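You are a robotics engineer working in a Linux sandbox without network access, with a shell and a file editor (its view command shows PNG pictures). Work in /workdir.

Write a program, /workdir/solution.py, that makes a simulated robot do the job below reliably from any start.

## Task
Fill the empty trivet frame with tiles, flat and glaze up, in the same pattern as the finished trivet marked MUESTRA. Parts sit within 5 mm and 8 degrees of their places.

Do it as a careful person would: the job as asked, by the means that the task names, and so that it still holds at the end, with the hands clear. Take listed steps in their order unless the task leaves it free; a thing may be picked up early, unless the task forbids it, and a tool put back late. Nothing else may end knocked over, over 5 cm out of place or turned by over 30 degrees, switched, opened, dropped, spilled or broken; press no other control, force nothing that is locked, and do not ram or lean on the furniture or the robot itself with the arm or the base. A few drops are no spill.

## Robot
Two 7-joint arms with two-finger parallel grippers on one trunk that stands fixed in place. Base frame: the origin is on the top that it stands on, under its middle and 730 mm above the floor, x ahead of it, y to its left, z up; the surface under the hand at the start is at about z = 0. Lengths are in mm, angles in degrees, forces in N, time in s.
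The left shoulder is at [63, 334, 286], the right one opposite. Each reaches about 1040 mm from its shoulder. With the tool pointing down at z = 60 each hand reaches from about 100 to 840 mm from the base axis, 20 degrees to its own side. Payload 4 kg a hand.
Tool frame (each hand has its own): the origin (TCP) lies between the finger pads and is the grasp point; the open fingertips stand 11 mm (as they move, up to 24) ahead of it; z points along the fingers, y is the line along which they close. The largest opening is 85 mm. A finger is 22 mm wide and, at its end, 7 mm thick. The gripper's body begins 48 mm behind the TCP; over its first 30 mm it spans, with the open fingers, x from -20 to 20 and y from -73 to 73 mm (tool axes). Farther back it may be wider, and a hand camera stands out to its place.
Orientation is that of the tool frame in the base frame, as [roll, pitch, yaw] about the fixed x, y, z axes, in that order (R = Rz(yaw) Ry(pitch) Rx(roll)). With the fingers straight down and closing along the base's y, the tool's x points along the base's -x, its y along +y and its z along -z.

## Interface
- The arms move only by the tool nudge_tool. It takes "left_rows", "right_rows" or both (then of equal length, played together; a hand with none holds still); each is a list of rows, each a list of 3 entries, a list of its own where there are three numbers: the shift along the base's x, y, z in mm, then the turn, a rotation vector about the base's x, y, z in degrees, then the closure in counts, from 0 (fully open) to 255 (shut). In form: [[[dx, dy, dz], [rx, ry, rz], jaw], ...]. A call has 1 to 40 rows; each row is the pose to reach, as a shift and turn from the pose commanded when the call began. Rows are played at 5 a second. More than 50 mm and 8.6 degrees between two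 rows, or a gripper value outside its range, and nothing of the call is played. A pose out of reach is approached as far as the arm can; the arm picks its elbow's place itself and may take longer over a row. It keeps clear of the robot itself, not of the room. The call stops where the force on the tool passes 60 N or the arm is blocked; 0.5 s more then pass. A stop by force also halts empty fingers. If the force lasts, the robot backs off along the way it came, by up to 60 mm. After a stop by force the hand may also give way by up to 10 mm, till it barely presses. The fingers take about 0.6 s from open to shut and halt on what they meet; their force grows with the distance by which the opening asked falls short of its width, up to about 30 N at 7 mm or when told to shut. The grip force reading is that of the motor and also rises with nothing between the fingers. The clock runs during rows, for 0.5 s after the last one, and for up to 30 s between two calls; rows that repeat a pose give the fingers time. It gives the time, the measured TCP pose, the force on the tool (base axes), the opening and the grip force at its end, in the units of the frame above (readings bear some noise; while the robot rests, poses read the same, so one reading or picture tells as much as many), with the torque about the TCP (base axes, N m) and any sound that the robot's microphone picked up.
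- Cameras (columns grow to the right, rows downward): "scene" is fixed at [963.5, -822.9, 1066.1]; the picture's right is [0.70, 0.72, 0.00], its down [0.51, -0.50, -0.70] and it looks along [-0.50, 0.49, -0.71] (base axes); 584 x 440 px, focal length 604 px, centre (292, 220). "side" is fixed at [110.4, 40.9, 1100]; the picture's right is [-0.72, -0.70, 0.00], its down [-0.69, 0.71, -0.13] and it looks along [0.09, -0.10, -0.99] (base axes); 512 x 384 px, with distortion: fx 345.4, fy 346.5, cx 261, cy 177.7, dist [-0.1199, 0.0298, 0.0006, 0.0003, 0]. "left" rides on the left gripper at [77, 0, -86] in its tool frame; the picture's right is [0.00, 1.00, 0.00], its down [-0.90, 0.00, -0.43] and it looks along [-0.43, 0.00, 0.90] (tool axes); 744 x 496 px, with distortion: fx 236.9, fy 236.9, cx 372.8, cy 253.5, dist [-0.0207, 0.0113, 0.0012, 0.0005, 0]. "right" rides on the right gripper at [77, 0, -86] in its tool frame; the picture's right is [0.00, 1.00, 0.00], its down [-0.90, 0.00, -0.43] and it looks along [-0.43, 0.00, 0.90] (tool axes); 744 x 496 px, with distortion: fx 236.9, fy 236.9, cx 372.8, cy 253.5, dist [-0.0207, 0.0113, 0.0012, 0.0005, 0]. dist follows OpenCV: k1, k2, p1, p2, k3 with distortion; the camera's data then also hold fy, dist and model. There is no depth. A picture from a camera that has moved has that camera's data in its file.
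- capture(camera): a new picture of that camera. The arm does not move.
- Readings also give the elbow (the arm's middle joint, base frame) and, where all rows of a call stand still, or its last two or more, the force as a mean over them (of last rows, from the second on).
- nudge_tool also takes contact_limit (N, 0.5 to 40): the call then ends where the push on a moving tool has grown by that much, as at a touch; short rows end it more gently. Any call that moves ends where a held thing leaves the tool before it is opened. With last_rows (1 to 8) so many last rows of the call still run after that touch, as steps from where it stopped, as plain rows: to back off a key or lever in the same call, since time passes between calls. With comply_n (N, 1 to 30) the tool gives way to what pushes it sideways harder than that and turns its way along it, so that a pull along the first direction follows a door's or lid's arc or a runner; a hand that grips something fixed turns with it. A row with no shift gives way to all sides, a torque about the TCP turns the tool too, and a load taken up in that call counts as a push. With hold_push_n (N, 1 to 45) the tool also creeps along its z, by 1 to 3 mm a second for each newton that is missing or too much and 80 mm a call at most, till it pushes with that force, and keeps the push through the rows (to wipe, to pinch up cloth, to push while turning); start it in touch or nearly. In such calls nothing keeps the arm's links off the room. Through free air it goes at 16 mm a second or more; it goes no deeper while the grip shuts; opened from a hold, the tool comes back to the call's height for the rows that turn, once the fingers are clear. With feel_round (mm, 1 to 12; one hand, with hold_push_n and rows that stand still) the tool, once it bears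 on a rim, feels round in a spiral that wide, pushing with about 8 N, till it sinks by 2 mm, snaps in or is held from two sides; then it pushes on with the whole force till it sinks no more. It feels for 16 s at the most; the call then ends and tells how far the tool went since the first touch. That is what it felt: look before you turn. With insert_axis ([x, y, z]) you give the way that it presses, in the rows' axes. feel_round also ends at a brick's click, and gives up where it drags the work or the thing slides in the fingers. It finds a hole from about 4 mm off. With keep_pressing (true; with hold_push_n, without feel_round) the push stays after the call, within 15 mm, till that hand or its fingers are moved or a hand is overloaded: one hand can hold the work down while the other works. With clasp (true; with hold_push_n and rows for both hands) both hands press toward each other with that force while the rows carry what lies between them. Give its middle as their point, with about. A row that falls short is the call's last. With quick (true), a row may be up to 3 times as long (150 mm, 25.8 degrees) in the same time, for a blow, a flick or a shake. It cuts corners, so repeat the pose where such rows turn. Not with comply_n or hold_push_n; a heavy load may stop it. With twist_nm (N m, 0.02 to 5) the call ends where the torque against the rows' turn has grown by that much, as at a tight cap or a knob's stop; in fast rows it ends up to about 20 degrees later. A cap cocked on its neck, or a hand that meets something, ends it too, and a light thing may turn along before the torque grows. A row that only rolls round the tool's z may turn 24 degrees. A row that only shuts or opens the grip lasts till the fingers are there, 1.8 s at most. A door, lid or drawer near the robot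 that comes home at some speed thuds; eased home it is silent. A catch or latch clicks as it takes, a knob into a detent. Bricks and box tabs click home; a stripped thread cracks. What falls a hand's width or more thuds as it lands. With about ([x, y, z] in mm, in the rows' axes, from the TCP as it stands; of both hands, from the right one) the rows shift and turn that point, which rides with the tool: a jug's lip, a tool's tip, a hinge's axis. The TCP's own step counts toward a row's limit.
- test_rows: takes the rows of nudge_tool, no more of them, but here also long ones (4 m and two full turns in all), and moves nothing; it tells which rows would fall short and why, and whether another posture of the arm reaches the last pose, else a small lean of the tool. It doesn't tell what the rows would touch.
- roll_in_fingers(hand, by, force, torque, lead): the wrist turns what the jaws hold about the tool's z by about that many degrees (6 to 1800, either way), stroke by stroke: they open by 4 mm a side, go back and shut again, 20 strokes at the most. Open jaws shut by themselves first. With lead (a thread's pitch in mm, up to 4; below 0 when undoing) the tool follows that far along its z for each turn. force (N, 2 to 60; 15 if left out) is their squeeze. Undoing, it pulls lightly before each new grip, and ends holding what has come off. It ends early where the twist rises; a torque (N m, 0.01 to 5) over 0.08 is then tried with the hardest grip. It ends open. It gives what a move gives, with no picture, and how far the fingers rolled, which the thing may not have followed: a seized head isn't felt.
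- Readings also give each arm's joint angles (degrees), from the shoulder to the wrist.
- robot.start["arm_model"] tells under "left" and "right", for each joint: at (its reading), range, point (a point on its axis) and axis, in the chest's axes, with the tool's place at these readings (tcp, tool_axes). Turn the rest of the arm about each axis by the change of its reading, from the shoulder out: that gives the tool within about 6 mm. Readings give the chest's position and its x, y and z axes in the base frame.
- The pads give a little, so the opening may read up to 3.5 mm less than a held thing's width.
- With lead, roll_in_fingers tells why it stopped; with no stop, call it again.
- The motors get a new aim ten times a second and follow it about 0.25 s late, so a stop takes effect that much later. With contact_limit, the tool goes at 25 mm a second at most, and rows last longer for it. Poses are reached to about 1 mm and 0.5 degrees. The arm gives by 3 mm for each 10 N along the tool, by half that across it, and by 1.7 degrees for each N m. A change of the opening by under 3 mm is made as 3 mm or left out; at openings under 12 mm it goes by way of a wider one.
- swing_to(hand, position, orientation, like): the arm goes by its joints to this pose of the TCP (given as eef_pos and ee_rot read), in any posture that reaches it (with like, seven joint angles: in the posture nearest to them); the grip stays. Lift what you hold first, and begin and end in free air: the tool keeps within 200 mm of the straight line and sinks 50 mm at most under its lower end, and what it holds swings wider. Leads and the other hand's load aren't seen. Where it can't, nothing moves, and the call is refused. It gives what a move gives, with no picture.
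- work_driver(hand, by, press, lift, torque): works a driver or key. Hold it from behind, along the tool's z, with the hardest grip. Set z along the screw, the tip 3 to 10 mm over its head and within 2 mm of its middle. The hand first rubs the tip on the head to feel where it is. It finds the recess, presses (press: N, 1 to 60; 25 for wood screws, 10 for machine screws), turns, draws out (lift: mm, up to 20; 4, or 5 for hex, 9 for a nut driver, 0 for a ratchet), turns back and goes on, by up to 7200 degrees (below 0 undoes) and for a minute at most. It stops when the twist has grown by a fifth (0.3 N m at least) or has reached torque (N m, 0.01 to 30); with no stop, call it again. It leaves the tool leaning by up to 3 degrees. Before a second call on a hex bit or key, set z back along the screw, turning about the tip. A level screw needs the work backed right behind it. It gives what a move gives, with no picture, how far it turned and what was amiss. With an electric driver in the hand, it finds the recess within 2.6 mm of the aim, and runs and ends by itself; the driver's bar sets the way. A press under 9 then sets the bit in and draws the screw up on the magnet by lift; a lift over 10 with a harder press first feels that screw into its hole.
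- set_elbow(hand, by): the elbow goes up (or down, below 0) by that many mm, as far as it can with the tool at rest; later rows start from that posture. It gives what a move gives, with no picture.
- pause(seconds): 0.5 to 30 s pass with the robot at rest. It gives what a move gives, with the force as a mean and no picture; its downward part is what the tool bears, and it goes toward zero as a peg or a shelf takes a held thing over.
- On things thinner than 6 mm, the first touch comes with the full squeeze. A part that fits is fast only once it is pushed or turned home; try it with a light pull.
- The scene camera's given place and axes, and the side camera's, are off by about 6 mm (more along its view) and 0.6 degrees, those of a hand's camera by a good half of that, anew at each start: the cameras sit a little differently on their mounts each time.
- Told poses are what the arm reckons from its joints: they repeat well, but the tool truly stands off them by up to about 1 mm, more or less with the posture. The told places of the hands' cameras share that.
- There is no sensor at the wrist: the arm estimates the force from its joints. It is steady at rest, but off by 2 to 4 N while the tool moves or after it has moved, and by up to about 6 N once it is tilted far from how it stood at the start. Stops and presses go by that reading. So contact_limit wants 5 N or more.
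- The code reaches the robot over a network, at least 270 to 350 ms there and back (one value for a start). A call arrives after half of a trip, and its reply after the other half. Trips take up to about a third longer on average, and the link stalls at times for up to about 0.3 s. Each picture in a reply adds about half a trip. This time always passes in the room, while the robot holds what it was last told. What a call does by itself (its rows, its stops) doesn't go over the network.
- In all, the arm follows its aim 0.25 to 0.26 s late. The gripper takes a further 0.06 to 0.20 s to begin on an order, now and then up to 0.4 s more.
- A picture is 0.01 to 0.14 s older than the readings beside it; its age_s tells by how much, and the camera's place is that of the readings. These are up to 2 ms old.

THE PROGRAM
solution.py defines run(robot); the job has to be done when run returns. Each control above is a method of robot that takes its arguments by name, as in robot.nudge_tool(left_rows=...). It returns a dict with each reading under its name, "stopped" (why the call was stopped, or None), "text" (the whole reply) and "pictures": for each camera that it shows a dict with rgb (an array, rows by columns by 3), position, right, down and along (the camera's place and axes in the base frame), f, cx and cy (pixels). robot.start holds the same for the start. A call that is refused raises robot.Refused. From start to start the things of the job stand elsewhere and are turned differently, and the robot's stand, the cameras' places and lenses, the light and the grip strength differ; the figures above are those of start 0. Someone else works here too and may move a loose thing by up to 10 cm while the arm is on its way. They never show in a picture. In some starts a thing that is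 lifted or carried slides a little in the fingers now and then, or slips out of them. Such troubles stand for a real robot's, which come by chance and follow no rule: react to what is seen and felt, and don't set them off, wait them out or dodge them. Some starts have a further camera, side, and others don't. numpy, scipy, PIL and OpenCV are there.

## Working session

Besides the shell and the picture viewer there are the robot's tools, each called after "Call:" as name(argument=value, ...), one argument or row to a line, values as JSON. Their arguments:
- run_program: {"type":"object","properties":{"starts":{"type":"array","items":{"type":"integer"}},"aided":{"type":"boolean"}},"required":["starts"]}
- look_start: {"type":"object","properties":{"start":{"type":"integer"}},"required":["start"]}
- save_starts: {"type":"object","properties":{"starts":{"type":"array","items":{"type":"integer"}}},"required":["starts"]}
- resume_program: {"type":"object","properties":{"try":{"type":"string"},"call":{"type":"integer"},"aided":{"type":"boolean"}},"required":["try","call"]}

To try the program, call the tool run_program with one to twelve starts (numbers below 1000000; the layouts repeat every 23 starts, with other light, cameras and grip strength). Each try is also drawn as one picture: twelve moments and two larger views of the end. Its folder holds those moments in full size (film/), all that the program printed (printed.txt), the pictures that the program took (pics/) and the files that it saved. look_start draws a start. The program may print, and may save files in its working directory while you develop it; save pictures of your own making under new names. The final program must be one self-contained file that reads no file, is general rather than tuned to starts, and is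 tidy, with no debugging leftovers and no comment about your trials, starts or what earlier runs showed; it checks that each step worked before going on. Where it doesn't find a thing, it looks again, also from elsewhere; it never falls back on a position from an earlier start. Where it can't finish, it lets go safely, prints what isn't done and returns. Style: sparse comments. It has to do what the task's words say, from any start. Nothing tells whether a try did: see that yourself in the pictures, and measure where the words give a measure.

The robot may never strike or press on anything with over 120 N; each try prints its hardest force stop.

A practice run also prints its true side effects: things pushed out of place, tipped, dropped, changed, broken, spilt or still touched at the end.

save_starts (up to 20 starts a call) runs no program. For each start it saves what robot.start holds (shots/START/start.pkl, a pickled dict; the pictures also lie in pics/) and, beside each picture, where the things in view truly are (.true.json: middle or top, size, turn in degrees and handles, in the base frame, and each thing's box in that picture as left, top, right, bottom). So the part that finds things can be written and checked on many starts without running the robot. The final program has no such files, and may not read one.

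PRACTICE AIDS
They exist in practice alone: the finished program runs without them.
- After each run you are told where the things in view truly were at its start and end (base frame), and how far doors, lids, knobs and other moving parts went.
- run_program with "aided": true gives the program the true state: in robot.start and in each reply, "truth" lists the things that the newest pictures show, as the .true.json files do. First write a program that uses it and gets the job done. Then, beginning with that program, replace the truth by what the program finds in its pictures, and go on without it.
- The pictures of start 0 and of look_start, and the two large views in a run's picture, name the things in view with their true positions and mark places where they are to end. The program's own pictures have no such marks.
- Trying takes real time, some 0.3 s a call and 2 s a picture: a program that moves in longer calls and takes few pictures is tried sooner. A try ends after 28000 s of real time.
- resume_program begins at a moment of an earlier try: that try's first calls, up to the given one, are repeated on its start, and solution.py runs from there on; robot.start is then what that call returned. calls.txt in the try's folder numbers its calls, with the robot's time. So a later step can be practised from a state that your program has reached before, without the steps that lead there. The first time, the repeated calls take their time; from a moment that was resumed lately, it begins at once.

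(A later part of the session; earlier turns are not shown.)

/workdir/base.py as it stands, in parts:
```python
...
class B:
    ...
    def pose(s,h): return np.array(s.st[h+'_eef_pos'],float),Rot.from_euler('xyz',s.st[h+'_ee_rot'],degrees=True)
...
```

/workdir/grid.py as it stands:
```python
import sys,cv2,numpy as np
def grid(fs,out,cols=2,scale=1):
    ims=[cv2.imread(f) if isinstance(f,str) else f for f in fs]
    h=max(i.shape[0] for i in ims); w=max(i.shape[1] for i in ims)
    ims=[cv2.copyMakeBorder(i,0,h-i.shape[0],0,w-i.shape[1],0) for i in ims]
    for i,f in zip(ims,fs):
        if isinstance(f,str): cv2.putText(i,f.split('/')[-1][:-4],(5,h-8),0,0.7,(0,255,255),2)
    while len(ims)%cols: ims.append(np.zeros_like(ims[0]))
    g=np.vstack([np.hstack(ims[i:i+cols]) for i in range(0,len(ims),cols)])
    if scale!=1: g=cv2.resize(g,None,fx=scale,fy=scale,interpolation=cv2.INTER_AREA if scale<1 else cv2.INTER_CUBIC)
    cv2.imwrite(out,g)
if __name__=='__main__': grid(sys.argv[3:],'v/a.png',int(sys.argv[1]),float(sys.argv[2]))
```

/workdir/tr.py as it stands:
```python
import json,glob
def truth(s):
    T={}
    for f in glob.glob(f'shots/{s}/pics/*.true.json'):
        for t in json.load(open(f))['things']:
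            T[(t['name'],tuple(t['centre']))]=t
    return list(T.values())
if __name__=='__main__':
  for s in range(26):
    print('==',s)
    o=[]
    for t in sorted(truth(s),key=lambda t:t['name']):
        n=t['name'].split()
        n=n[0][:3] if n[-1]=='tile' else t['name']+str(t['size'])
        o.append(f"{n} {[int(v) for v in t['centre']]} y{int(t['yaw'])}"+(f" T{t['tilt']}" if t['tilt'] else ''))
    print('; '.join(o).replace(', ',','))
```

Call:
run_program(
  starts=[0,23],
)

```text
start 0: the program ran to its end; ended at 169 s after 108 calls; force stops 0; side effects: none; picture: runs/004_start0/film.png
truly, at the start (base frame, mm): empty trivet frame middle [252.0, -96.0, 9.0], turned -92.0 degrees; green diamond tile middle [203.0, 79.0, 15.0], turned -86.0 degrees; yellow diamond tile middle [338.0, -257.0, 15.0], turned 75.0 degrees; green diamond tile middle [425.0, -307.0, 15.0], turned -22.0 degrees; yellow diamond tile middle [347.0, 90.0, 15.0], turned -90.0 degrees; green diamond tile middle [340.0, 170.0, 15.0], turned -171.0 degrees; yellow diamond tile middle [207.0, -287.0, 15.0], turned -83.0 degrees; green diamond tile middle [422.0, -496.0, 11.0], turned -164.0 degrees; yellow diamond tile middle [275.0, 85.0, 15.0], turned -92.0 degrees; blue square tile middle [226.0, 163.0, 15.0], turned 124.0 degrees; blue square tile middle [363.0, 236.0, 15.0], turned 71.0 degrees; blue square tile middle [180.0, -421.0, 15.0], turned 32.0 degrees; blue square tile middle [351.0, -408.0, 15.0], turned -6.0 degrees; finished trivet middle [517.0, -113.0, 28.0], turned -93.0 degrees; black diamond tile middle [419.0, 96.0, 15.0], turned -93.0 degrees; cut tile board middle [315.0, -355.0, 4.0], turned -90.0 degrees
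truly, at the end (base frame, mm): empty trivet frame middle [252.0, -96.0, 9.0], turned -92.0 degrees; green diamond tile middle [203.0, 79.0, 15.0], turned -86.0 degrees; yellow diamond tile middle [338.0, -257.0, 15.0], turned 75.0 degrees; green diamond tile middle [425.0, -307.0, 15.0], turned -22.0 degrees; yellow diamond tile middle [288.0, -84.0, 17.0], turned 21.0 degrees; green diamond tile middle [311.0, 16.0, 12.0], turned -179.0 degrees; yellow diamond tile middle [207.0, -287.0, 15.0], turned -83.0 degrees; green diamond tile middle [422.0, -496.0, 11.0], turned -164.0 degrees; yellow diamond tile middle [275.0, 85.0, 15.0], turned -92.0 degrees; blue square tile middle [226.0, 163.0, 15.0], turned 124.0 degrees; blue square tile middle [304.0, -45.0, 17.0], turned 83.0 degrees; blue square tile middle [180.0, -421.0, 15.0], turned 32.0 degrees; blue square tile middle [351.0, -408.0, 15.0], turned -6.0 degrees; black diamond tile middle [419.0, 96.0, 15.0], turned -93.0 degrees; star tile board middle [306.0, 155.0, 4.0], turned -86.0 degrees; orange t-shirt middle [427.0, 458.0, 37.0], its own corners (two of the hem, then the upper outer ends) [[359.0, 456.0, 8.0], [415.0, 460.0, 8.0], [459.0, 363.0, 7.0], [372.0, 535.0, 7.0]], the middle of its top edge [530.0, 447.0, 8.0], 21% lying open
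-95.9]  89.5
pick
[347.  90.  90.] e [0.3 0.  0. ] [-0.1  0.1  0.1] F 0.5 op 48.4 0.1   94.3
[347.   90.   40.2] e [ 0.2 -0.1  0.1] [-0.   0.1  0.2] F 0.8 op 48.4 0.1   97.0
[347.   90.   40.2] e [ 0.2 -0.1  0.1] [-0.   0.1  0.1] F 1.1 op 29.9 30.0   99.3
[347.  90.  70.] e [-0.3  0.3 -0.1] [-0.   0.1  0.1] F -0.3 op 29.9 29.6   101.6
[290.1 -81.8  70. ] e [-0.1  0.1 -0.1] [ 0.1  0.1 -0.2] F -1.1 op 29.9 29.4   106.0
[290.1 -81.8  59.2] e [-0.4  0.3 -0.6] [ 0.1  0.1 -0.2] F -0.4 op 29.9 29.9   107.2
[290.1 -81.8  48.2] e [ 0.1  0.2 -0.2] [ 0.1  0.1 -0.2] F 0.2 op 29.9 29.8   109.6
[290.1 -81.8  48.2] e [ 0.2 -0.1  0.1] [-0.  -0.   0.1] F 0.1 op 34.8 0.0   112.0
[290.1 -81.8  90. ] e [0.1 0.6 0.3] [-0.  -0.   0.1] F -0.1 op 34.8 0.0   114.7
pick
[340. 170.  90.] e [-0.4  0.5 -0.1] [-0.4 -0.  -0. ] F 0.0 op 48.7 0.0   117.8
[340.  170.   40.2] e [0.  0.1 0.1] [-0.3  0.1  0.1] F 0.6 op 48.7 0.0   120.4
[340.  170.   40.2] e [0.2 0.  0.3] [-0.3 -0.   0.1] F 0.6 op 29.9 29.8   122.7
[340. 170.  70.] e [0.3 0.1 0.6] [-0.3 -0.   0.1] F -1.0 op 29.9 30.1   124.8
[ 289.  -112.9   70. ] e [17.3 97.7 -0.5] [ 0.  -0.  11.6] F 0.8 op 0.0 24.2  stopped in row 6 (left hand): the held thing left the tool; the commanded pose is now the measured one 127.5
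[ 289.  -112.9   59.2] e [-0.3 -0.2 -0.1] [-0.1 -0.1 -0. ] F 2.1 op 0.0 24.5   129.2
[ 289.  -112.9   48.2] e [ 0.1 -0.1  0.1] [-0.1 -0.  -0. ] F 3.2 op 0.0 24.7   131.7
[ 289.  -112.9   48.2] e [ 0.1 -0.2  0.3] [-0.1 -0.  -0. ] F 3.1 op 34.8 0.1   134.2
[ 289.  -112.9   90. ] e [-0.2  0.5 -0.1] [-0.1 -0.  -0. ] F 0.9 op 34.8 0.0   136.8
pick
[363. 236.  90.] e [-0.3  0.5 -0.1] [-0.2  0.2 -0.1] F 0.1 op 62.1 0.1   140.4
[363.  236.   38.9] e [-0.4 -0.1 -0.4] [-0.1  0.3 -0.1] F -1.9 op 62.1 0.0   143.2
[363.  236.   38.9] e [-0.1 -0.2 -0.1] [-0.1  0.3 -0.1] F -1.9 op 42.9 30.0   145.7
[363. 236.  70.] e [-0.1  0.2  0.5] [-0.2  0.2 -0.1] F -0.8 op 42.9 29.5   148.1
[306.9 -44.8  70. ] e [-0.1 -0.1 -0.3] [ 0.1 -0.   0. ] F -0.8 op 42.9 29.7   151.4
[306.9 -44.8  57.9] e [-0.1  0.1  0. ] [ 0.2 -0.  -0.1] F -0.6 op 42.9 29.8   152.7
[306.9 -44.8  46.9] e [ 0.4 -0.7  7.3] [-0.5 -0.3 -0.1] F 13.3 op 42.9 29.7   155.2
[306.9 -44.8  46.9] e [ 0.5 -1.1  7.5] [-0.6 -0.2 -0.1] F -0.2 op 46.7 0.0   158.0
[306.9 -44.8  90. ] e [-0.3 -0.1 -0.2] [ 0.1 -0.2 -0.1] F 0.1 op 46.7 0.1   160.6
[420. 230. 200.] e [0.1 0.6 0.1] [-0.1  0.  -0.1] F 0.7 op 85.3 0.0   163.8
[560. 200. 200.] e [ 0.3  0.6 -0.8] [0.  0.2 0.3] F -2.0 op 85.3 0.0   167.1

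start 23: the program ran to its end; ended at 173 s after 108 calls; force stops 0; side effects: none; picture: runs/004_start23/film.png
truly, at the start (base frame, mm): empty trivet frame middle [252.0, -96.0, 9.0], turned -92.0 degrees; green diamond tile middle [203.0, 79.0, 15.0], turned -86.0 degrees; yellow diamond tile middle [338.0, -257.0, 15.0], turned 75.0 degrees; green diamond tile middle [425.0, -307.0, 15.0], turned -22.0 degrees; yellow diamond tile middle [347.0, 90.0, 15.0], turned -90.0 degrees; green diamond tile middle [340.0, 170.0, 15.0], turned -171.0 degrees; yellow diamond tile middle [207.0, -287.0, 15.0], turned -83.0 degrees; green diamond tile middle [422.0, -496.0, 11.0], turned -164.0 degrees; yellow diamond tile middle [275.0, 85.0, 15.0], turned -92.0 degrees; blue square tile middle [226.0, 163.0, 15.0], turned 124.0 degrees; blue square tile middle [363.0, 236.0, 15.0], turned 71.0 degrees; blue square tile middle [180.0, -421.0, 15.0], turned 32.0 degrees; blue square tile middle [351.0, -408.0, 15.0], turned -6.0 degrees; finished trivet middle [517.0, -113.0, 28.0], turned -93.0 degrees; cut tile board middle [315.0, -355.0, 4.0], turned -90.0 degrees; black diamond tile middle [419.0, 96.0, 15.0], turned -93.0 degrees
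truly, at the end (base frame, mm): empty trivet frame middle [252.0, -96.0, 9.0], turned -92.0 degrees; green diamond tile middle [203.0, 79.0, 15.0], turned -86.0 degrees; yellow diamond tile middle [338.0, -257.0, 15.0], turned 75.0 degrees; green diamond tile middle [425.0, -307.0, 15.0], turned -22.0 degrees; yellow diamond tile middle [290.0, -82.0, 17.0], turned 20.0 degrees; green diamond tile middle [288.0, -114.0, 17.0], turned 155.0 degrees; yellow diamond tile middle [207.0, -287.0, 15.0], turned -83.0 degrees; green diamond tile middle [422.0, -496.0, 11.0], turned -164.0 degrees; yellow diamond tile middle [275.0, 85.0, 15.0], turned -92.0 degrees; blue square tile middle [226.0, 163.0, 15.0], turned 124.0 degrees; blue square tile middle [307.0, -45.0, 17.0], turned 88.0 degrees; blue square tile middle [180.0, -421.0, 15.0], turned 32.0 degrees; blue square tile middle [351.0, -408.0, 15.0], turned -6.0 degrees; black diamond tile middle [419.0, 96.0, 15.0], turned -93.0 degrees; cut tile board middle [315.0, -355.0, 4.0], turned -90.0 degrees; star tile board middle [306.0, 155.0, 4.0], turned -86.0 degrees
.1   88.3
[252. -96.  70.] e [0.2 0.8 0.2] [-0.  -0.1  0. ] F 0.8 op 85.2 0.1 [86.2, 40.9, 31.8, 101.7, -28.8, 45.6, -100.0]  91.8
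pick
[347.  90.  90.] e [-0.1  0.2  0. ] [-0.3 -0.1 -0.2] F -0.1 op 48.4 0.1   96.6
[347.   90.   40.2] e [-0.2  0.5 -0.5] [-0.2 -0.1 -0.1] F -0.2 op 48.4 0.1   99.4
[347.   90.   40.2] e [-0.2  0.5 -0.3] [-0.2 -0.1 -0.1] F 0.1 op 30.0 38.8   101.9
[347.  90.  70.] e [-0.3  0.7 -0.2] [-0.2 -0.1 -0.1] F 1.5 op 30.0 38.5   104.2
[290.1 -81.8  70. ] e [ 0.   0.6 -0.3] [-0.  -0.   0.1] F 0.1 op 30.0 39.2   108.7
[290.1 -81.8  59.2] e [-0.1  0.3  0.1] [0. 0. 0.] F 0.8 op 30.0 38.2   110.0
[290.1 -81.8  48.2] e [ 0.   0.3 -0.5] [0. 0. 0.] F 1.4 op 30.0 38.9   112.5
[290.1 -81.8  48.2] e [ 0.   0.2 -0.3] [0. 0. 0.] F 1.7 op 34.8 0.1   114.8
[290.1 -81.8  90. ] e [-0.3  0.7  0. ] [0. 0. 0.] F 0.5 op 34.8 0.0   117.5
pick
[340. 170.  90.] e [-0.2  0.8  0. ] [-0.1 -0.1 -0.1] F 1.6 op 48.8 0.0   120.8
[340.  170.   40.2] e [ 0.2  0.3 -0.3] [-0.1 -0.1 -0. ] F 1.5 op 48.8 0.0   123.5
[340.  170.   40.2] e [ 0.2  0.2 -0.1] [-0.1 -0.1 -0. ] F 1.6 op 30.0 38.7   126.0
[340. 170.  70.] e [-0.5  0.6 -0.1] [-0.1 -0.1 -0. ] F 0.1 op 30.0 38.6   128.3
[ 289.  -112.9   70. ] e [-0.4 -0.4  0.2] [-0.1  0.1  0.2] F 0.8 op 30.0 38.2   131.6
[ 289.  -112.9   59.2] e [ 0.   0.5 -0.2] [-0.1  0.2  0.2] F -0.3 op 30.0 39.0   132.8
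[ 289.  -112.9   48.2] e [ 0.3  0.2 -0.4] [-0.1  0.2  0.2] F 1.6 op 30.0 38.6   135.4
[ 289.  -112.9   48.2] e [ 0.3  0.4 -0.7] [-0.1  0.2  0.2] F 2.0 op 34.8 0.0   137.7
[ 289.  -112.9   90. ] e [0.  0.3 0.3] [-0.1  0.1  0.2] F -0.9 op 34.8 0.1   140.4
pick
[363. 236.  90.] e [ 0.   0.8 -0.2] [ 0.1 -0.   0.2] F 0.6 op 61.6 0.0   143.9
[363.  236.   38.9] e [-0.6  0.2 -0.1] [0.2 0.  0.1] F 0.2 op 61.6 0.0   146.8
[363.  236.   38.9] e [-0.3  0.1  0.3] [0.2 0.  0.1] F 0.2 op 42.8 38.4   149.3
[363. 236.  70.] e [ 0.3 -0.1 -0.1] [ 0.2 -0.1  0.1] F -1.1 op 42.8 39.2   151.9
[306.9 -44.8  70. ] e [-0.8 -0.1 -0.4] [ 0.1  0.1 -0. ] F 2.3 op 42.8 38.1   155.2
[306.9 -44.8  57.9] e [-0.3  1.2 -0.3] [ 0.1  0.1 -0.1] F 0.4 op 42.8 39.0   156.6
[306.9 -44.8  46.9] e [ 0.2  0.5 -0.1] [ 0.1  0.1 -0. ] F 0.5 op 42.8 38.9   159.0
[306.9 -44.8  46.9] e [ 0.1  0.5 -0.1] [ 0.1  0.1 -0. ] F 0.9 op 46.8 0.1   161.2
[306.9 -44.8  90. ] e [-0.2  0.1  0.2] [ 0.1  0.1 -0. ] F 0.6 op 46.8 0.1   164.0
[420. 230. 200.] e [-0.5  0.5 -0.4] [-0.  -0.1  0.3] F 1.8 op 85.2 0.1   167.3
[560. 200. 200.] e [-0.3  0.9 -0.7] [-0.   0.1 -0.2] F 0.2 op 85.2 0.1   170.6
```

```bash
cd /workdir; head -64 runs/004_start0/printed.txt | cut -c1-150 | sed 's/op 85.3 0..//'; sed -n 14,56p runs/004_start23/printed.txt | cut -c1-65; P=runs/004_start0/pics; ls $P/*.png | tr '\n' ' ' | sed "s#$P/##g"
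```

```text
[300. -96. 200.] e [ 0.  -0.3  0.4] [0.  0.1 0.2] F 1.0  [64.0, 29.6, 5.6, 87.2, -3.2, 63.3, 42.1]  3.1
[252. -96.  70.] e [ 0.   0.1 -0.3] [0.  0.  0.2] F 1.2  [83.4, 40.2, 27.4, 101.4, -25.0, 44.6, -43.6]  6.8
t: 8.2
left_eef_pos: [252.3, -96.0, 70.0]
left_ee_rot: [180.0, 0.0, 0.1]
left_contact_force: [-0.6, -0.6, 1.3]
left_moment: [0.2, -0.03, 0.15]
left_opening: 85.3
left_grasp_force: 0.1
left_joint angles: [80.5, 39.5, 22.8, 101.2, -21.0, 43.5, -47.1]
left_elbow: [110.0, 65.1, 608.9]
left hand out of reach, approached as far as the arm can: row 1
right_eef_pos: [390.8, -564.9, 293.0]
right_ee_rot: [1
zero
[252. -96.  70.] e [ 0.2  0.1 -0.1] [0.  0.  0.1] F 1.3    9.3
[252. -96.  70.] e [ 0.2  0.1 -0.1] [0.  0.  0.1] F 1.4    10.4
[252. -96.  70.] e [ 0.2  0.1 -0.1] [0.  0.  0.1] F 1.2    11.6
[252. -96.  70.] e [ 0.2  0.1 -0.1] [0.  0.  0.1] F 1.4    12.7
zero long
[252. -96.  70.] e [ 0.2  0.1 -0.1] [0.  0.  0.1] F 1.5    14.9
[252. -96.  70.] e [ 0.2  0.1 -0.1] [0.  0.  0.1] F 1.3    17.1
[252. -96.  70.] e [ 0.2  0.1 -0.1] [0.  0.  0.1] F 1.3    19.4
[252. -96.  70.] e [ 0.2  0.1 -0.1] [0.  0.  0.1] F 1.3    21.7
ramp x
[252.2 -96.   70. ] e [ 0.   0.1 -0.1] [0.  0.  0.1] F 1.3    22.7
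[252.4 -96.   70. ] e [-0.2  0.1 -0.1] [0.  0.  0.1] F 1.3    23.9
[252.6 -96.   70. ] e [-0.4  0.1 -0.1] [0.  0.  0.1] F 1.3    25.0
[252.8 -96.   70. ] e [-0.1  0.  -0.2] [0.1 0.  0.1] F 2.0    26.1
[253. -96.  70.] e [-0.5 -0.1  0. ] [0.  0.  0.1] F 2.3    27.2
[253.2 -96.   70. ] e [-0.7  0.  -0.1] [0.  0.  0.1] F 2.0    28.3
[253.4 -96.   70. ] e [ 0.   0.7 -0.1] [0.  0.  0.1] F 2.5    29.4
[253.6 -96.   70. ] e [0.6 0.  0.2] [0.1 0.  0.1] F 2.9    30.4
ramp z
[253.6 -96.   69. ] e [ 0.6  0.  -0.2] [0.  0.  0.1] F 2.8    31.5
[253.6 -96.   68. ] e [ 0.5  0.1 -0.1] [0.  0.  0.1] F 2.9    32.6
[253.6 -96.   67. ] e [ 0.4 -0.2 -0.2] [0.  0.  0.1] F 2.9    33.7
[253.6 -96.   66. ] e [ 0.4  0.  -0.3] [0.  0.  0.1] F 2.8    34.9
[253.6 -96.   65. ] e [ 0.2  0.2 -0.3] [0.  0.  0.1] F 2.8    35.9
[253.6 -96.   64. ] e [ 0.6 -0.1 -0.3] [0.  0.  0.1] F 2.8    37.0
[253.6 -96.   63. ] e [ 0.6 -0.1 -0.6] [0.  0.  0.1] F 2.1    38.1
[253.6 -96.   62. ] e [ 0.4 -0.1 -0.2] [0.  0.  0.1] F 1.7    39.2
updown
[253.6 -96.   70. ] e [ 0.3  0.4 -0.4] [0.  0.  0.1] F 0.3    40.2
[253.6 -96.   62. ] e [0.3 0.  0. ] [0.1 0.  0.1] F 0.9    41.3
[253.6 -96.   70. ] e [ 0.1  0.5 -0.3] [0.  0.  0.1] F 0.5    42.5
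[253.6 -96.   62. ] e [0.  0.2 0.1] [0.  0.  0.1] F 1.2    43.6
[253.6 -96.   70. ] e [0.2 0.4 0. ] [0.  0.  0.1] F 0.3    45.2
[253.6 -96.   62. ] e [0.4 0.  0. ] [0.1 0.  0.1] F 1.5    46.9
[253.6 -96.   70. ] e [ 0.3  0.3 -0.1] [0.  0.  0.1] F 0.5    48.6
[253.6 -96.   62. ] e [ 0.2  0.2 -0.1] [0.1 0.  0.1] F 0.3    50.3
[253.6 -96.   70. ] e [ 0.5 -0.2  0. ] [0.  0.  0.1] F -0.5    54.3
[253.6 -96.   62. ] e [-0.1  0.5  0.5] [0.  0.  0.1] F 0.6    58.3
[253.6 -96.   70. ] e [ 0.2 -0.1  0. ] [0.  0.  0.1] F -0.1    62.4
[253.6 -96.   62. ] e [ 0.1  0.4 -0.2] [0.1 0.  0.1] F 0.4    66.5
[252. -96.  70.] e [ 0.5 -0.1  0.3] [ 0.1  0.  -0. ] F 0.3    68.3
[252. -96.  70.] e [ 0.2 -0.1  0. ] [-0.1  0.  -0.1] F 0.5  [79.5, 39.2, 21.3, 101.3, -19.7, 43.1, -48.0]  70.2
[252. -96.  70.] e [ 0.1  0.1 -0.3] [0.1 0.  0.1] F 0.1    72.6
[252. -96.  70.] e [0.  0.4 0.3] [ 0.1  0.  -0.1] F 1.1  [67.3, 38.2, 2.5, 100.6, -2.3, 41.4, 6.5]  74.8
[252. -96.  70.] e [ 0.4  0.1 -0.1] [-0.   0.1  0.1] F -1.5    77.7
[252. -96.  70.] e [ 0.   0.  -0.2] [ 0.1 -0.   0. ] F 0.4  [54.4, 40.0, -17.2, 99.9, 16.4, 42.8, 60.0]  81.6
[252. -96.  70.] e [ 0.3 -0.1  0.3] [-0.3  0.2 -0. ] F 0.7    86.0
[252. -96.  70.] e [0.3 0.5 0.2] [-0.  -0.1  0. ] F -0.3  [89.5, 42.3, 37.4, 101.8, -33.7, 47.4, -95.9]  89.5
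pick
right_ee_rot: [-
zero
[252. -96.  70.] e [ 0.4 -0.1 -0.2] [-0.1 -0.2 -0. ] F 0.8 op 85.
[252. -96.  70.] e [ 0.4 -0.1 -0.1] [-0.1 -0.2 -0. ] F 0.8 op 85.
[252. -96.  70.] e [ 0.4 -0.1 -0.1] [-0.1 -0.2 -0. ] F 0.8 op 85.
[252. -96.  70.] e [ 0.4 -0.1 -0.1] [-0.1 -0.2 -0. ] F 0.7 op 85.
zero long
[252. -96.  70.] e [ 0.4 -0.1 -0.1] [-0.1 -0.2 -0. ] F 0.7 op 85.
[252. -96.  70.] e [ 0.4 -0.1 -0.1] [-0.1 -0.2 -0. ] F 0.8 op 85.
[252. -96.  70.] e [ 0.4 -0.1 -0.1] [-0.1 -0.2 -0. ] F 0.8 op 85.
[252. -96.  70.] e [ 0.4 -0.1 -0.1] [-0.1 -0.2 -0. ] F 0.8 op 85.
ramp x
[252.2 -96.   70. ] e [ 0.2 -0.1 -0.1] [-0.1 -0.2 -0. ] F 0.8 op 
[252.4 -96.   70. ] e [ 0.  -0.1 -0.1] [-0.1 -0.2 -0. ] F 0.8 op 
[252.6 -96.   70. ] e [-0.2 -0.1 -0.1] [-0.1 -0.2 -0. ] F 0.8 op 
[252.8 -96.   70. ] e [-0.4 -0.1 -0.1] [-0.1 -0.2 -0. ] F 0.8 op 
[253. -96.  70.] e [-0.6 -0.1 -0.1] [-0.1 -0.2 -0. ] F 0.8 op 85.
[253.2 -96.   70. ] e [ 0.2  0.9 -0.3] [-0.1 -0.2 -0. ] F 1.3 op 
[253.4 -96.   70. ] e [ 0.   0.9 -0.2] [-0.1 -0.2 -0. ] F 1.3 op 
[253.6 -96.   70. ] e [-0.3  0.9 -0.2] [-0.1 -0.2 -0. ] F 1.3 op 
ramp z
[253.6 -96.   69. ] e [ 0.1  0.8 -0.5] [-0.1 -0.2 -0. ] F 1.2 op 
[253.6 -96.   68. ] e [ 0.   0.8 -0.3] [-0.1 -0.2 -0. ] F 1.2 op 
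[253.6 -96.   67. ] e [ 0.   1.1 -0.5] [-0.1 -0.2 -0. ] F 2.2 op 
[253.6 -96.   66. ] e [ 0.1  0.8 -0.7] [-0.1 -0.2 -0. ] F 2.2 op 
[253.6 -96.   65. ] e [ 0.1  0.9 -0.5] [-0.1 -0.2 -0. ] F 2.7 op 
[253.6 -96.   64. ] e [ 0.2  0.8 -0.4] [-0.1 -0.2 -0. ] F 2.2 op 
[253.6 -96.   63. ] e [-0.1  0.9 -0.5] [-0.1 -0.2 -0. ] F 1.6 op 
[253.6 -96.   62. ] e [ 0.   0.8 -0.6] [-0.1 -0.2 -0. ] F 0.7 op 
updown
[253.6 -96.   70. ] e [-0.7  0.3  0.2] [-0.1 -0.2 -0. ] F 1.1 op 
[253.6 -96.   62. ] e [ 0.1  0.8 -1. ] [ 0.  -0.2  0. ] F 1.0 op 
[253.6 -96.   70. ] e [0.  0.7 0. ] [-0.1 -0.2 -0. ] F -0.3 op 85
[253.6 -96.   62. ] e [-0.4  0.6 -0.7] [ 0.  -0.2  0. ] F 0.7 op 
[253.6 -96.   70. ] e [ 0.   0.4 -0.1] [-0.1 -0.2 -0. ] F -0.5 op
[253.6 -96.   62. ] e [ 0.2  0.3 -0.7] [ 0.  -0.2  0. ] F -0.1 op
[253.6 -96.   70. ] e [ 0.2  0.5 -0.4] [-0.1 -0.2 -0. ] F -0.4 op
[253.6 -96.   62. ] e [-0.7  0.8  0. ] [-0.1 -0.2 -0. ] F 1.6 op 
[253.6 -96.   70. ] e [ 0.   0.1 -0.6] [-0.1 -0.2 -0. ] F -0.8 op
[253.6 -96.   62. ] e [-0.5  0.6  0.3] [-0.1 -0.2 -0. ] F 0.7 op 
[253.6 -96.   70. ] e [-0.2  0.5 -0.5] [-0.1 -0.2 -0. ] F 1.0 op 
[253.6 -96.   62. ] e [0.  0.2 0.2] [-0.1 -0.2 -0. ] F 1.5 op 85.
[252. -96.  70.] e [0.1 0.3 0.1] [ 0.1  0.  -0. ] F -0.8 op 85.2 
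000_left.png 000_right.png 000_scene.png 000_side.png 053_left.png 057_left.png 061_left.png 065_left.png 067_left.png 070_left.png 072_left.png 075_left.png 079_left.png 081_left.png 084_left.png 086_left.png 088_left.png 091_left.png 093_left.png 096_left.png 099_left.png 102_left.png 104_left.png 106_left.png 109_left.png 111_left.png 113_left.png 116_left.png 119_left.png 121_left.png 124_left.png 126_left.png 128_left.png 131_left.png 132_scene.png 133_side.png 
```

```bash
cd /workdir; python3 -c "
import pickle,cv2
from grid import grid
L=pickle.load(open('runs/004_start0/log.pkl','rb'))
ims=[]
for i in (4,6,8,9,10,11,15,16,22,24,25,27,28,29,31):
    t,c,o=L[i]; im=o['pictures'][c]['rgb'][...,::-1].copy(); cv2.putText(im,f'{i} {t}',(5,30),0,1,(0,0,255),2); ims.append(im)
grid(ims,'v/a.png',3,0.75)
"
```

```text
(no output)
```

View /workdir/v/a.png

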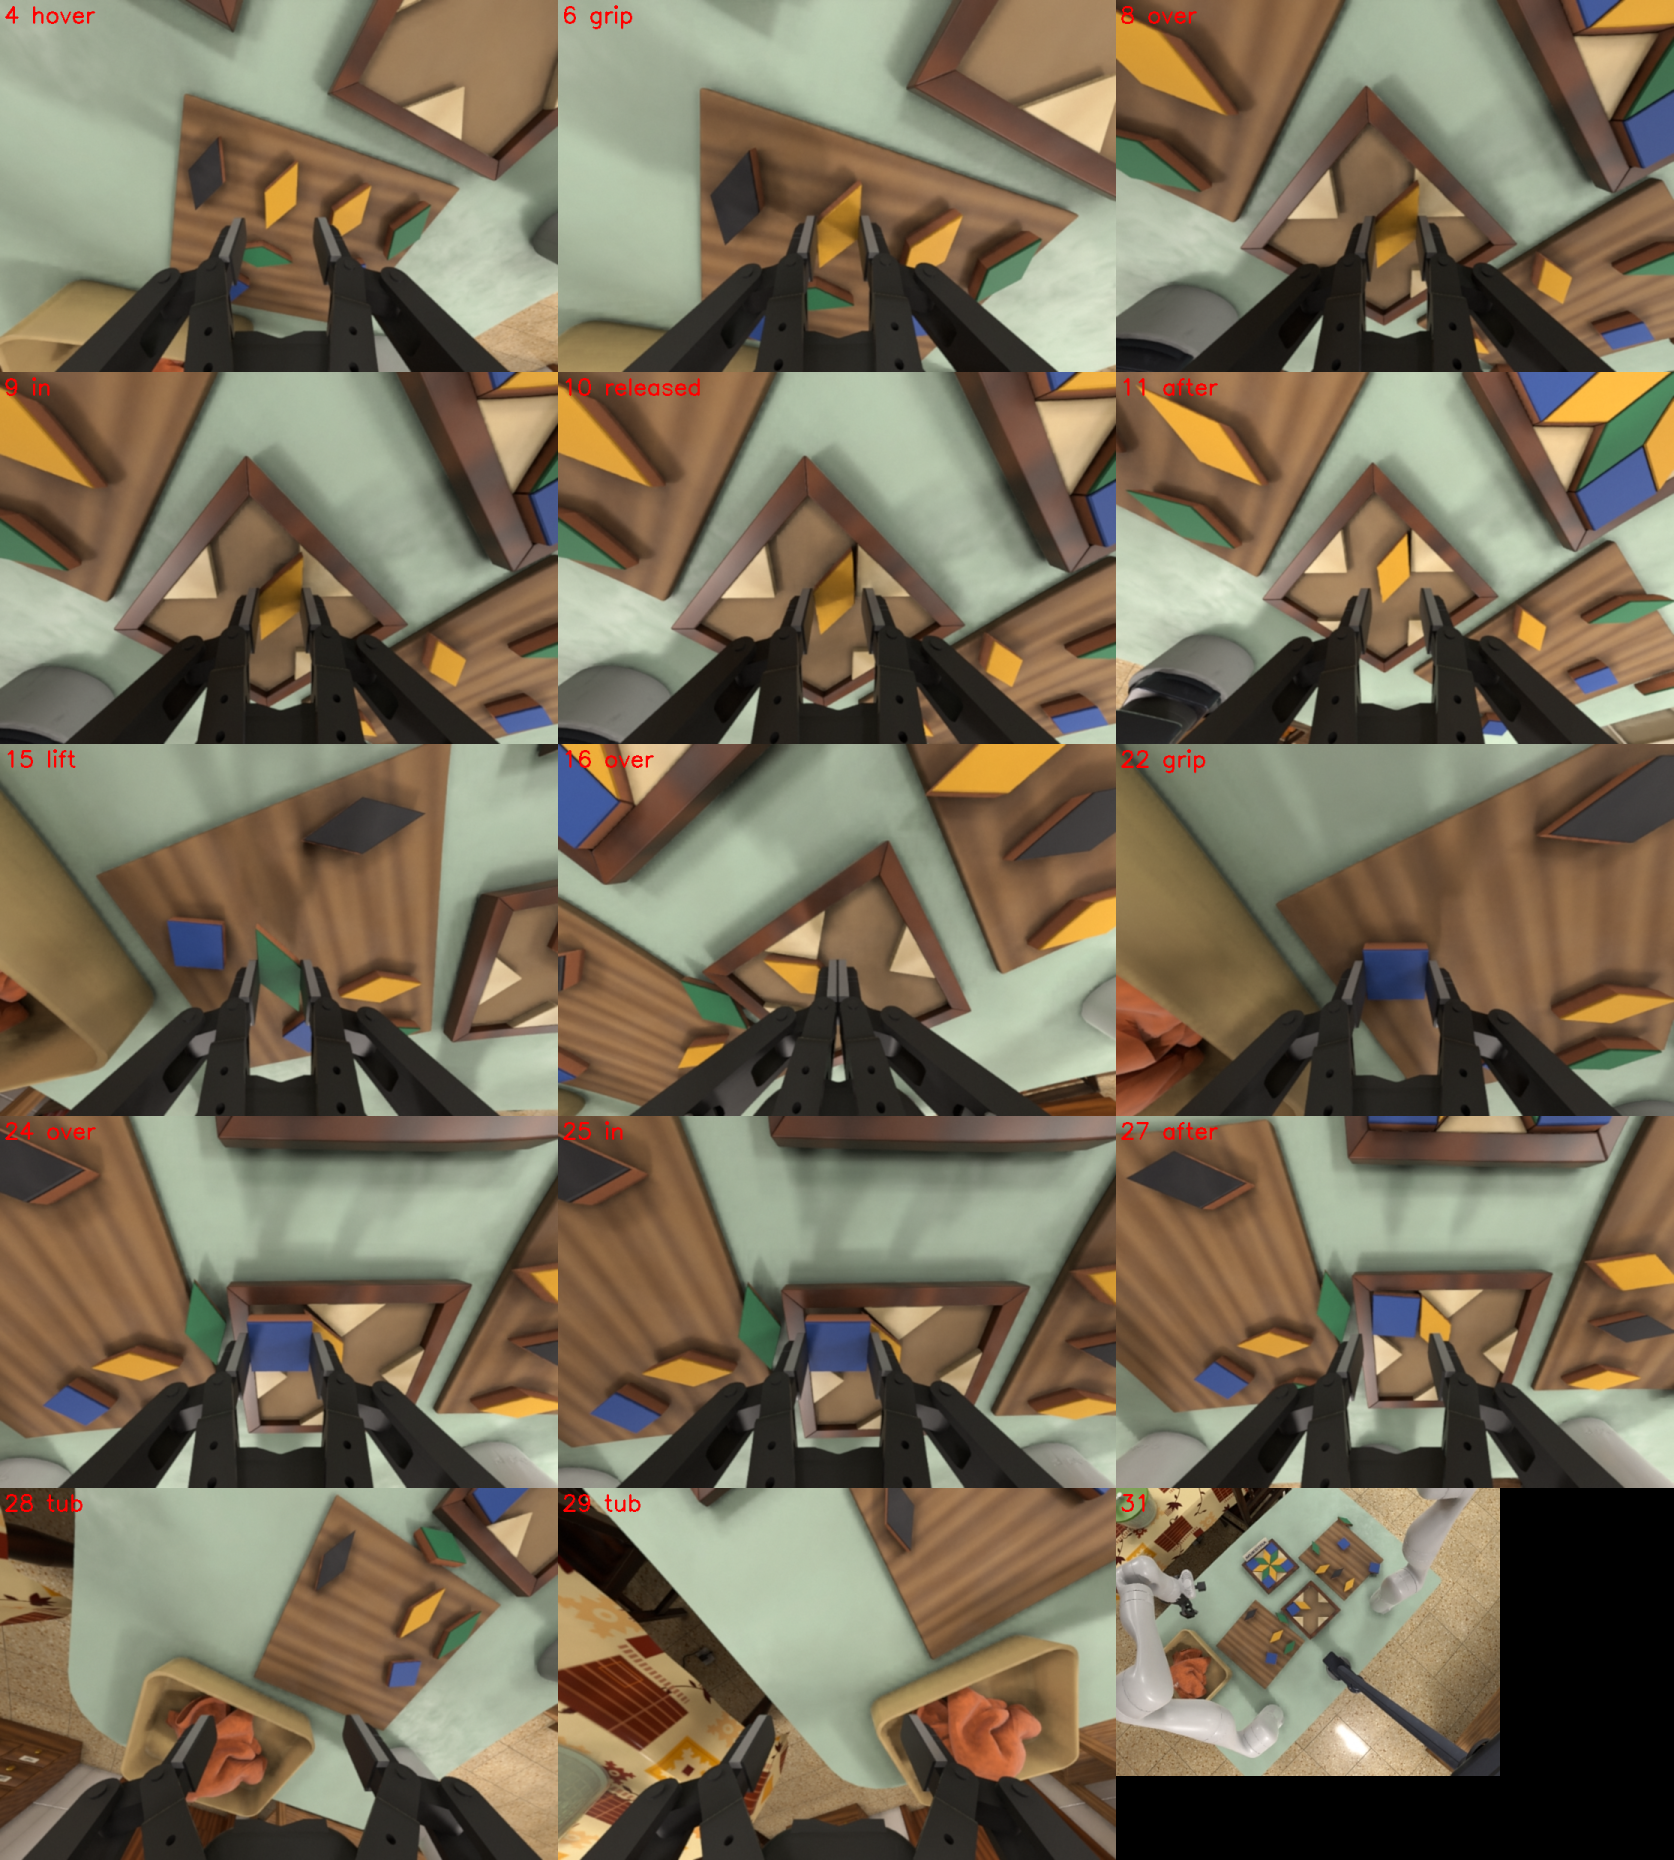

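```bash
cd /workdir; cat > col.py <<'E'
import pickle,cv2,numpy as np,json
from tr import truth
from collections import defaultdict
def proj(p,P):
    R=np.array([p['right'],p['down'],p['along']]); q=(np.array(P,float)-p['position'])@R.T
    K=np.array([[p['f'],0,p['cx']],[0,p.get('fy',p['f']),p['cy']],[0,0,1]])
    return cv2.projectPoints(q.reshape(-1,3),np.zeros(3),np.zeros(3),K,np.array(p.get('dist',np.zeros(5)),float))[0].reshape(-1,2)
D=defaultdict(list)
for s in range(40):
    d=pickle.load(open(f'shots/{s}/start.pkl','rb'))
    for c in ('left','right'):
        p=d['pictures'][c]
        for t in json.load(open(f'shots/{s}/pics/000_{c}.true.json'))['things']:
            n=t['name'].split()
            pts=[]
            if n[-1]=='tile': pts=[(n[0],np.add(t['centre'],[0,0,7]))]
            if n[0]=='empty':
                e=np.array([np.cos(np.radians(t['yaw'])),np.sin(np.radians(t['yaw'])),0])
                pts=[('floor',np.array(t['centre'])),('cream',t['centre']+e*63+[0,0,7]),('rim',t['centre']+e*83+[0,0,8]),('cream',t['centre']-e*63+[0,0,7]),('rim',t['centre']-e*83+[0,0,8])]
            if n[0]=='finished': pts=[('table',np.array([550,t['centre'][1]+k,0])) for k in (-170,170)]
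            for k,P in pts:
                u,v=proj(p,P)[0].round().astype(int)
                if 2<u<740 and 2<v<290: D[k].append(np.median(p['rgb'][v-1:v+2,u-1:u+2].reshape(-1,3),0))
np.set_printoptions(precision=2,suppress=True)
for k,v in D.items():
    v=np.array(v); h=cv2.cvtColor((v[None]/255).astype(np.float32),cv2.COLOR_RGB2HSV)[0]
    print(k,len(v),np.median(v,0),'H',np.percentile(h[:,0],[0,2,50,98,100]).round(),'S',np.percentile(h[:,1],[0,2,50,98,100]),'V',np.percentile(h[:,2],[0,2,50,98,100]))
L=pickle.load(open('runs/004_start0/log.pkl','rb'))
from scipy.spatial.transform import Rotation as Rot
for i in (0,1,2,5,20):
    o=L[i][2]; p=o['pictures']['left']; R=Rot.from_euler('xyz',o['left_ee_rot'],degrees=True).as_matrix()
    np.set_printoptions(precision=4)
    print(R.T@(p['position']-o['left_eef_pos']),R.T@p['along'],R.T@p['right'])
print({tuple(pickle.load(open(f'shots/{s}/start.pkl','rb'))['pictures'][c]['dist']) for s in range(40) for c in ('left','right')})
E
python3 col.py
```

```text
yellow 172 [200. 151.  52.] H [35. 37. 40. 44. 50.] S [0.44 0.63 0.74 0.78 0.79] V [0.51 0.56 0.78 0.98 1.  ]
green 192 [ 53.5 111.   78. ] H [ 27. 109. 146. 155. 157.] S [0.13 0.38 0.52 0.59 0.62] V [0.26 0.32 0.44 0.59 0.84]
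blue 146 [ 57.   82.5 146. ] H [221. 222. 223. 225. 236.] S [0.3  0.5  0.61 0.68 0.71] V [0.4  0.43 0.57 0.74 0.84]
table 82 [156.  177.5 161. ] H [ 60.  84. 135. 166. 175.] S [0.09 0.1  0.14 0.18 0.19] V [0.53 0.54 0.7  0.84 0.84]
black 72 [48.5 48.5 51. ] H [  0.   0. 220. 317. 330.] S [0.   0.01 0.06 0.19 0.21] V [0.14 0.14 0.2  0.3  0.31]
cream 96 [187.5 168.5 129.5] H [33. 37. 42. 53. 57.] S [0.16 0.18 0.3  0.39 0.41] V [0.36 0.54 0.74 0.94 1.  ]
rim 94 [95.  65.5 52.5] H [ 13.  15.  20.  54. 160.] S [0.12 0.22 0.43 0.53 0.55] V [0.22 0.22 0.37 0.74 1.  ]
floor 49 [134. 113.  85.] H [31. 31. 34. 39. 40.] S [0.26 0.27 0.37 0.43 0.44] V [0.38 0.4  0.53 0.66 0.69]
[ 77.1011   0.7162 -86.3989] [-0.4304 -0.0005  0.9027] [-0.0003  1.      0.0005]
[ 77.5282   0.4683 -86.4354] [-0.431   0.0001  0.9024] [0.0013 1.0001 0.0005]
[ 77.3115   0.4006 -86.2345] [-0.431   0.0013  0.9024] [ 0.001   1.     -0.0011]
[ 77.2299   0.805  -86.3987] [-0.4305 -0.0004  0.9026] [-0.0009  1.      0.    ]
[ 77.7487   0.9474 -86.533 ] [-0.4312 -0.0001  0.9023] [0.0003 0.9999 0.0003]
{(np.float64(-0.0207), np.float64(0.0113), np.float64(0.0012), np.float64(0.0005), np.float64(0.0))}
```

```bash
cd /workdir; mkdir -p dev; cat > dev/ba.py <<'E'
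import pickle,cv2,numpy as np,sys
from scipy.spatial.transform import Rotation as Rot
from scipy.optimize import least_squares
from scipy.ndimage import gaussian_filter1d
np.set_printoptions(precision=2,suppress=True,linewidth=170)
def u(a): return np.array([np.cos(np.radians(a)),np.sin(np.radians(a)),0])
def rv(v): return Rot.from_rotvec(v,degrees=True).as_matrix()
W={'yellow':[0,1,-1.45],'green':[-.7,1,-.4],'blue':[-.3,-.75,1],'dark':[-.2,-.5,-.3],'light':[.3,.4,.3]}
class V:
    def __init__(s,o,h):
        p=o['pictures'][h]; s.p=p['position']; s.R=Rot.from_matrix(np.array([p['right'],p['down'],p['along']]).T).as_matrix(); s.d=p; s.img=p['rgb'].astype(np.float32)
        s.tp=np.array(o[h+'_eef_pos']); s.tR=Rot.from_euler('xyz',o[h+'_ee_rot'],degrees=True).as_matrix()
        s.F={k:s.img@np.float32(w) for k,w in W.items()}
    def proj(s,P,m):
        q=(P-s.p-s.tR@m[:3])@(s.R@rv(m[3:])); x,y=q[:,0]/q[:,2],q[:,1]/q[:,2]; k1,k2,p1,p2,_=s.d['dist']; r=x*x+y*y; g=1+k1*r+k2*r*r
        return np.c_[(x*g+2*p1*x*y+p2*(r+2*x*x))*s.d['f']+s.d['cx'],(y*g+p1*(r+2*y*y)+2*p2*x*y)*s.d['f']+s.d['cy']]
    def edge(s,k,A,B,m,r):
        t=np.linspace(.15,.85,12)[:,None]; P=A+(B-A)*t; px=s.proj(P,m); T=s.proj(P+(B-A)*.01,m)-px; T/=np.linalg.norm(T,axis=1)[:,None]; n=np.c_[-T[:,1],T[:,0]]
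        ts=np.arange(-r-2,r+2.01,.25)
        g=(px[:,None,None]+n[:,None,None]*ts[None,:,None,None]+T[:,None,None]*np.linspace(-1.5,1.5,4)[None,None,:,None]).astype(np.float32)
        pr=cv2.remap(s.F[k],g[...,0].reshape(len(P),-1),g[...,1].reshape(len(P),-1),cv2.INTER_CUBIC).reshape(len(P),-1,4).mean(2)
        d=-gaussian_filter1d(pr,2.4,axis=1,order=1)*4
        i=d[:,8:-8].argmax(1)+8; a,b,c=[d[np.arange(len(P)),i+j] for j in (-1,0,1)]
        off=ts[i]+.25*np.clip(.5*(a-c)/(a-2*b+c-1e-9),-1,1)
        ok=(b>5)&(b>=a)&(b>=c)&(px[:,0]>8)&(px[:,0]<736)&(px[:,1]>8)&((px[:,1]<292)|((abs(px[:,0]-373)<70)&(px[:,1]<420)))
        return t[ok],(px+n*off[:,None])[ok],n[ok]
def model(g,fr,sa):
    a,sq,dy,dg,outer,inner,apex,zt,zr,zs=g
    E=[]
    def put(pose,k,pts,name,sel=None):
        pts=np.array(pts)@rv([0,0,pose[2]]).T+[pose[0],pose[1],0]
        for i in (sel or range(len(pts))): E.append((k,pts[i],pts[(i+1)%len(pts)],name))
    Z=np.array([0,0,1.])
    for i in range(8):
        an=22.5+45*i; c=u(an)*a*np.cos(np.pi/8)+Z*zs; k='green' if i%2==0 else 'yellow'; w=dg if i%2==0 else dy
        L,S=w/2/np.sin(np.pi/8),w/2/np.cos(np.pi/8)
        put(sa,k,[c+u(an)*L,c+u(an+90)*S,c-u(an)*L,c-u(an+90)*S],'s'+k)
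    for i in range(4):
        an=45+90*i; c=u(an)*a*(1+.5**.5)+Z*zs
        put(sa,'blue',[c+u(an+90*j)*sq*.5**.5 for j in range(4)],'sblue')
        e,f=u(90*i),u(90*i+90); h=inner-apex
        tri=[e*apex+Z*zt,e*inner-f*h+Z*zt,e*inner+f*h+Z*zt]
        put(fr,'light',tri,'fleg',[0,2]); put(fr,'light',[p*[1,1,0]+Z*zr for p in tri],'fhyp',[1])
    put(fr,'dark',[u(45+90*j)*outer*2**.5+Z*zr for j in range(4)],'fout')
    put(sa,'dark',[u(45+90*j)*outer*2**.5+Z*zr for j in range(4)],'sout')
    return E
L=pickle.load(open('runs/003_start0/log.pkl','rb'))+pickle.load(open('runs/004_start0/log.pkl','rb'))[:4]
Vs=[(t,V(o,c)) for t,c,o in L if c=='left' and t in('frame','sample')]
g0=np.array([44,42.8,29.9,29.9,91,76,44.9,16,17,24]); x=np.r_[g0,252,-96,-2,514,-113,-3,np.zeros(6),np.zeros(6*len(Vs))]
def mount(x,i): return x[16:22]+x[22+6*i:28+6*i]
for r in (9,5,3,2,2):
    E=model(x[:10],x[10:13],x[13:16]); obs=[]
    for i,(t,v) in enumerate(Vs):
        o=[]
        for j,(k,A,B,name) in enumerate(E):
            if name[0]!=t[0]: continue
            N=np.cross(B-A,[0,0,1]); N/=np.linalg.norm(N); face=(v.p-A)@N/(v.p-A)[2]
            if name[1:] in('out',) and face>0: continue
            tt,px,n=v.edge(k,A,B,mount(x,i),r)
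            if len(tt): o.append((np.full(len(tt),j),tt,px,n,np.full(len(tt),face)))
        obs.append([np.concatenate(z) for z in zip(*o)])
    def res(x,parts=False):
        E=model(x[:10],x[10:13],x[13:16]); A=np.array([e[1] for e in E]); B=np.array([e[2] for e in E]); hyp=np.array([e[3]=='fhyp' for e in E])
        out=[]
        for i,(j,t,px,n,f) in enumerate(obs):
            P=A[j]+(B-A)[j]*t; P[hyp[j]&(f<0),2]=x[7]
            out.append(((px-Vs[i][1].proj(P,mount(x,i)))*n).sum(1))
        if parts: return out
        return np.r_[np.concatenate(out),(x[4]-91)*10,(x[8]-17)*10,(x[22:].reshape(-1,6)/[.3,.3,.3,.1,.1,.1]).ravel()*.3]
    x=least_squares(res,x,loss='soft_l1',f_scale=.3,max_nfev=8).x
print('a,sq,dy,dg,outer,inner,apex,zt,zr,zs',x[:10]); print(x[10:16],'mount',x[16:22]); print(x[22:].reshape(-1,6))
R=np.concatenate(res(x,1)); nm=np.array([E[j][3] for o in obs for j in o[0]]); f=np.concatenate([o[4] for o in obs])
for k in sorted(set(nm)):
    print(k,[(lo,int(m.sum()),round(float(np.median(R[m])),2),round(float(R[m].std()),2)) for lo,hi in((-9,-.3),(-.3,0),(0,.3),(.3,9)) for m in [(nm==k)&(f>lo)&(f<=hi)] if m.any()])
E
time python3 dev/ba.py
```

```text
Traceback (most recent call last):
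  File "/workdir/dev/ba.py", line 48, in <module>
    Vs=[(t,V(o,c)) for t,c,o in L if c=='left' and t in('frame','sample')]
           ~^^^^^
  File "/workdir/dev/ba.py", line 12, in __init__
    s.tp=np.array(o[h+'_eef_pos']); s.tR=Rot.from_euler('xyz',o[h+'_ee_rot'],degrees=True).as_matrix()
                  ~^^^^^^^^^^^^^^
KeyError: 'left_eef_pos'

real	0m1.174s
user	0m1.028s
sys	0m0.242s
```

```bash
cd /workdir; python3 - <<'E'
s=open('dev/ba.py').read()
s=s.replace("s.tp=np.array(o[h+'_eef_pos']); s.tR=Rot.from_euler('xyz',o[h+'_ee_rot'],degrees=True).as_matrix()","s.tR=s.R@np.array([[0,1,0],[-.9025,0,-.4307],[-.4307,0,.9025]])")
open('dev/ba.py','w').write(s)
E
time python3 dev/ba.py
```

```text
a,sq,dy,dg,outer,inner,apex,zt,zr,zs [43.86 43.72 32.05 30.33 91.   75.66 44.87 17.45 17.   24.47]
[ 251.32  -95.3    -1.92  513.94 -113.22   -3.59] mount [ 1.74 -0.04  2.98  0.04 -0.12  0.53]
[[ 0.02 -0.07  0.13 -0.11 -0.17 -0.08]
 [ 0.14 -0.09  0.15  0.1  -0.02 -0.02]
 [ 0.   -0.17  0.01  0.05  0.19  0.14]
 [ 0.15 -0.04  0.03  0.07 -0.01 -0.01]
 [-0.01  0.13 -0.14 -0.15 -0.14 -0.06]
 [ 0.06  0.03  0.31 -0.34  0.07 -0.  ]
 [-0.    0.08  0.74 -0.24  0.04 -0.02]
 [-0.04 -0.06 -0.25 -0.01 -0.1  -0.07]
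 [-0.07  0.13 -0.1   0.11 -0.01  0.04]
 [ 0.16  0.12 -0.07  0.01  0.17  0.1 ]
 [-0.23  0.44 -0.31  0.18 -0.02  0.  ]
 [-0.14 -0.11 -0.37  0.11 -0.07 -0.05]
 [-0.07 -0.23  0.16 -0.1   0.28  0.15]]
fhyp [(-9, 278, 0.04, 0.14), (-0.3, 60, -0.08, 0.22), (0, 84, -0.03, 0.18)]
fleg [(-9, 48, -0.04, 0.08), (-0.3, 297, -0.01, 0.09), (0, 91, 0.03, 0.48), (0.3, 435, 0.02, 0.09)]
fout [(-9, 226, -0.02, 0.18), (-0.3, 90, 0.02, 0.29)]
sblue [(-9, 170, 0.07, 0.22), (-0.3, 48, -0.02, 0.16), (0, 192, -0.03, 0.21), (0.3, 78, 0.04, 0.09)]
sgreen [(-9, 188, -0.08, 0.33), (-0.3, 108, 0.06, 0.24), (0, 120, -0.05, 0.23), (0.3, 132, 0.03, 0.17)]
sout [(-9, 51, -0.04, 0.34), (-0.3, 36, 0.06, 0.34)]
syellow [(-9, 195, 0.13, 0.67), (-0.3, 120, 0.04, 0.34), (0, 116, 0.07, 0.78), (0.3, 132, -0.02, 0.12)]
real	0m9.858s
user	0m11.726s
sys	0m0.481s
```

```bash
cd /workdir; cat > dev/prof.py <<'E'
import sys; src=open('dev/ba.py').read().split("L=pickle.load")[0]; exec(src)
import matplotlib; matplotlib.use('Agg'); import matplotlib.pyplot as plt
L=pickle.load(open('runs/003_start0/log.pkl','rb'))
v=[V(o,c) for t,c,o in L if t=='sample'][1]
m=np.array([1.70,-0.1,2.73,0.03,-0.22,0.46])
E=model([43.9,42.8,29.9,29.9,91,75.66,44.87,17,17,24.3],[0,0,0],[513.94,-113.22,-3.59])
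E=[e for e in E if e[3][0]=='s']
fig,ax=plt.subplots(4,5,figsize=(18,12))
for a,(k,A,B,n) in zip(ax.ravel(),E[12:24]+E[36:40]+E[48:]):
    t=np.linspace(.25,.75,40)[:,None]; P=A+(B-A)*t; px=v.proj(P,m); T=px[-1]-px[0]; T/=np.linalg.norm(T); nn=np.array([-T[1],T[0]])
    ts=np.arange(-7,7.1,.25); g=(px[:,None]+nn*ts[:,None]).astype(np.float32)
    pr=cv2.remap(v.img,g[...,0],g[...,1],cv2.INTER_CUBIC).mean(0)
    N=np.cross(B-A,[0,0,1]); N/=np.linalg.norm(N); face=(v.p-A)@N/(v.p-A)[2]
    for c in range(3): a.plot(ts,pr[:,c],'rgb'[c])
    a.set_title(f'{n} {face:.2f}'); a.grid()
plt.tight_layout(); plt.savefig('v/a.png',dpi=80)
E
python3 dev/prof.py
```

```text
Traceback (most recent call last):
  File "/workdir/dev/prof.py", line 2, in <module>
    import matplotlib; matplotlib.use('Agg'); import matplotlib.pyplot as plt
    ^^^^^^^^^^^^^^^^^
ModuleNotFoundError: No module named 'matplotlib'
```

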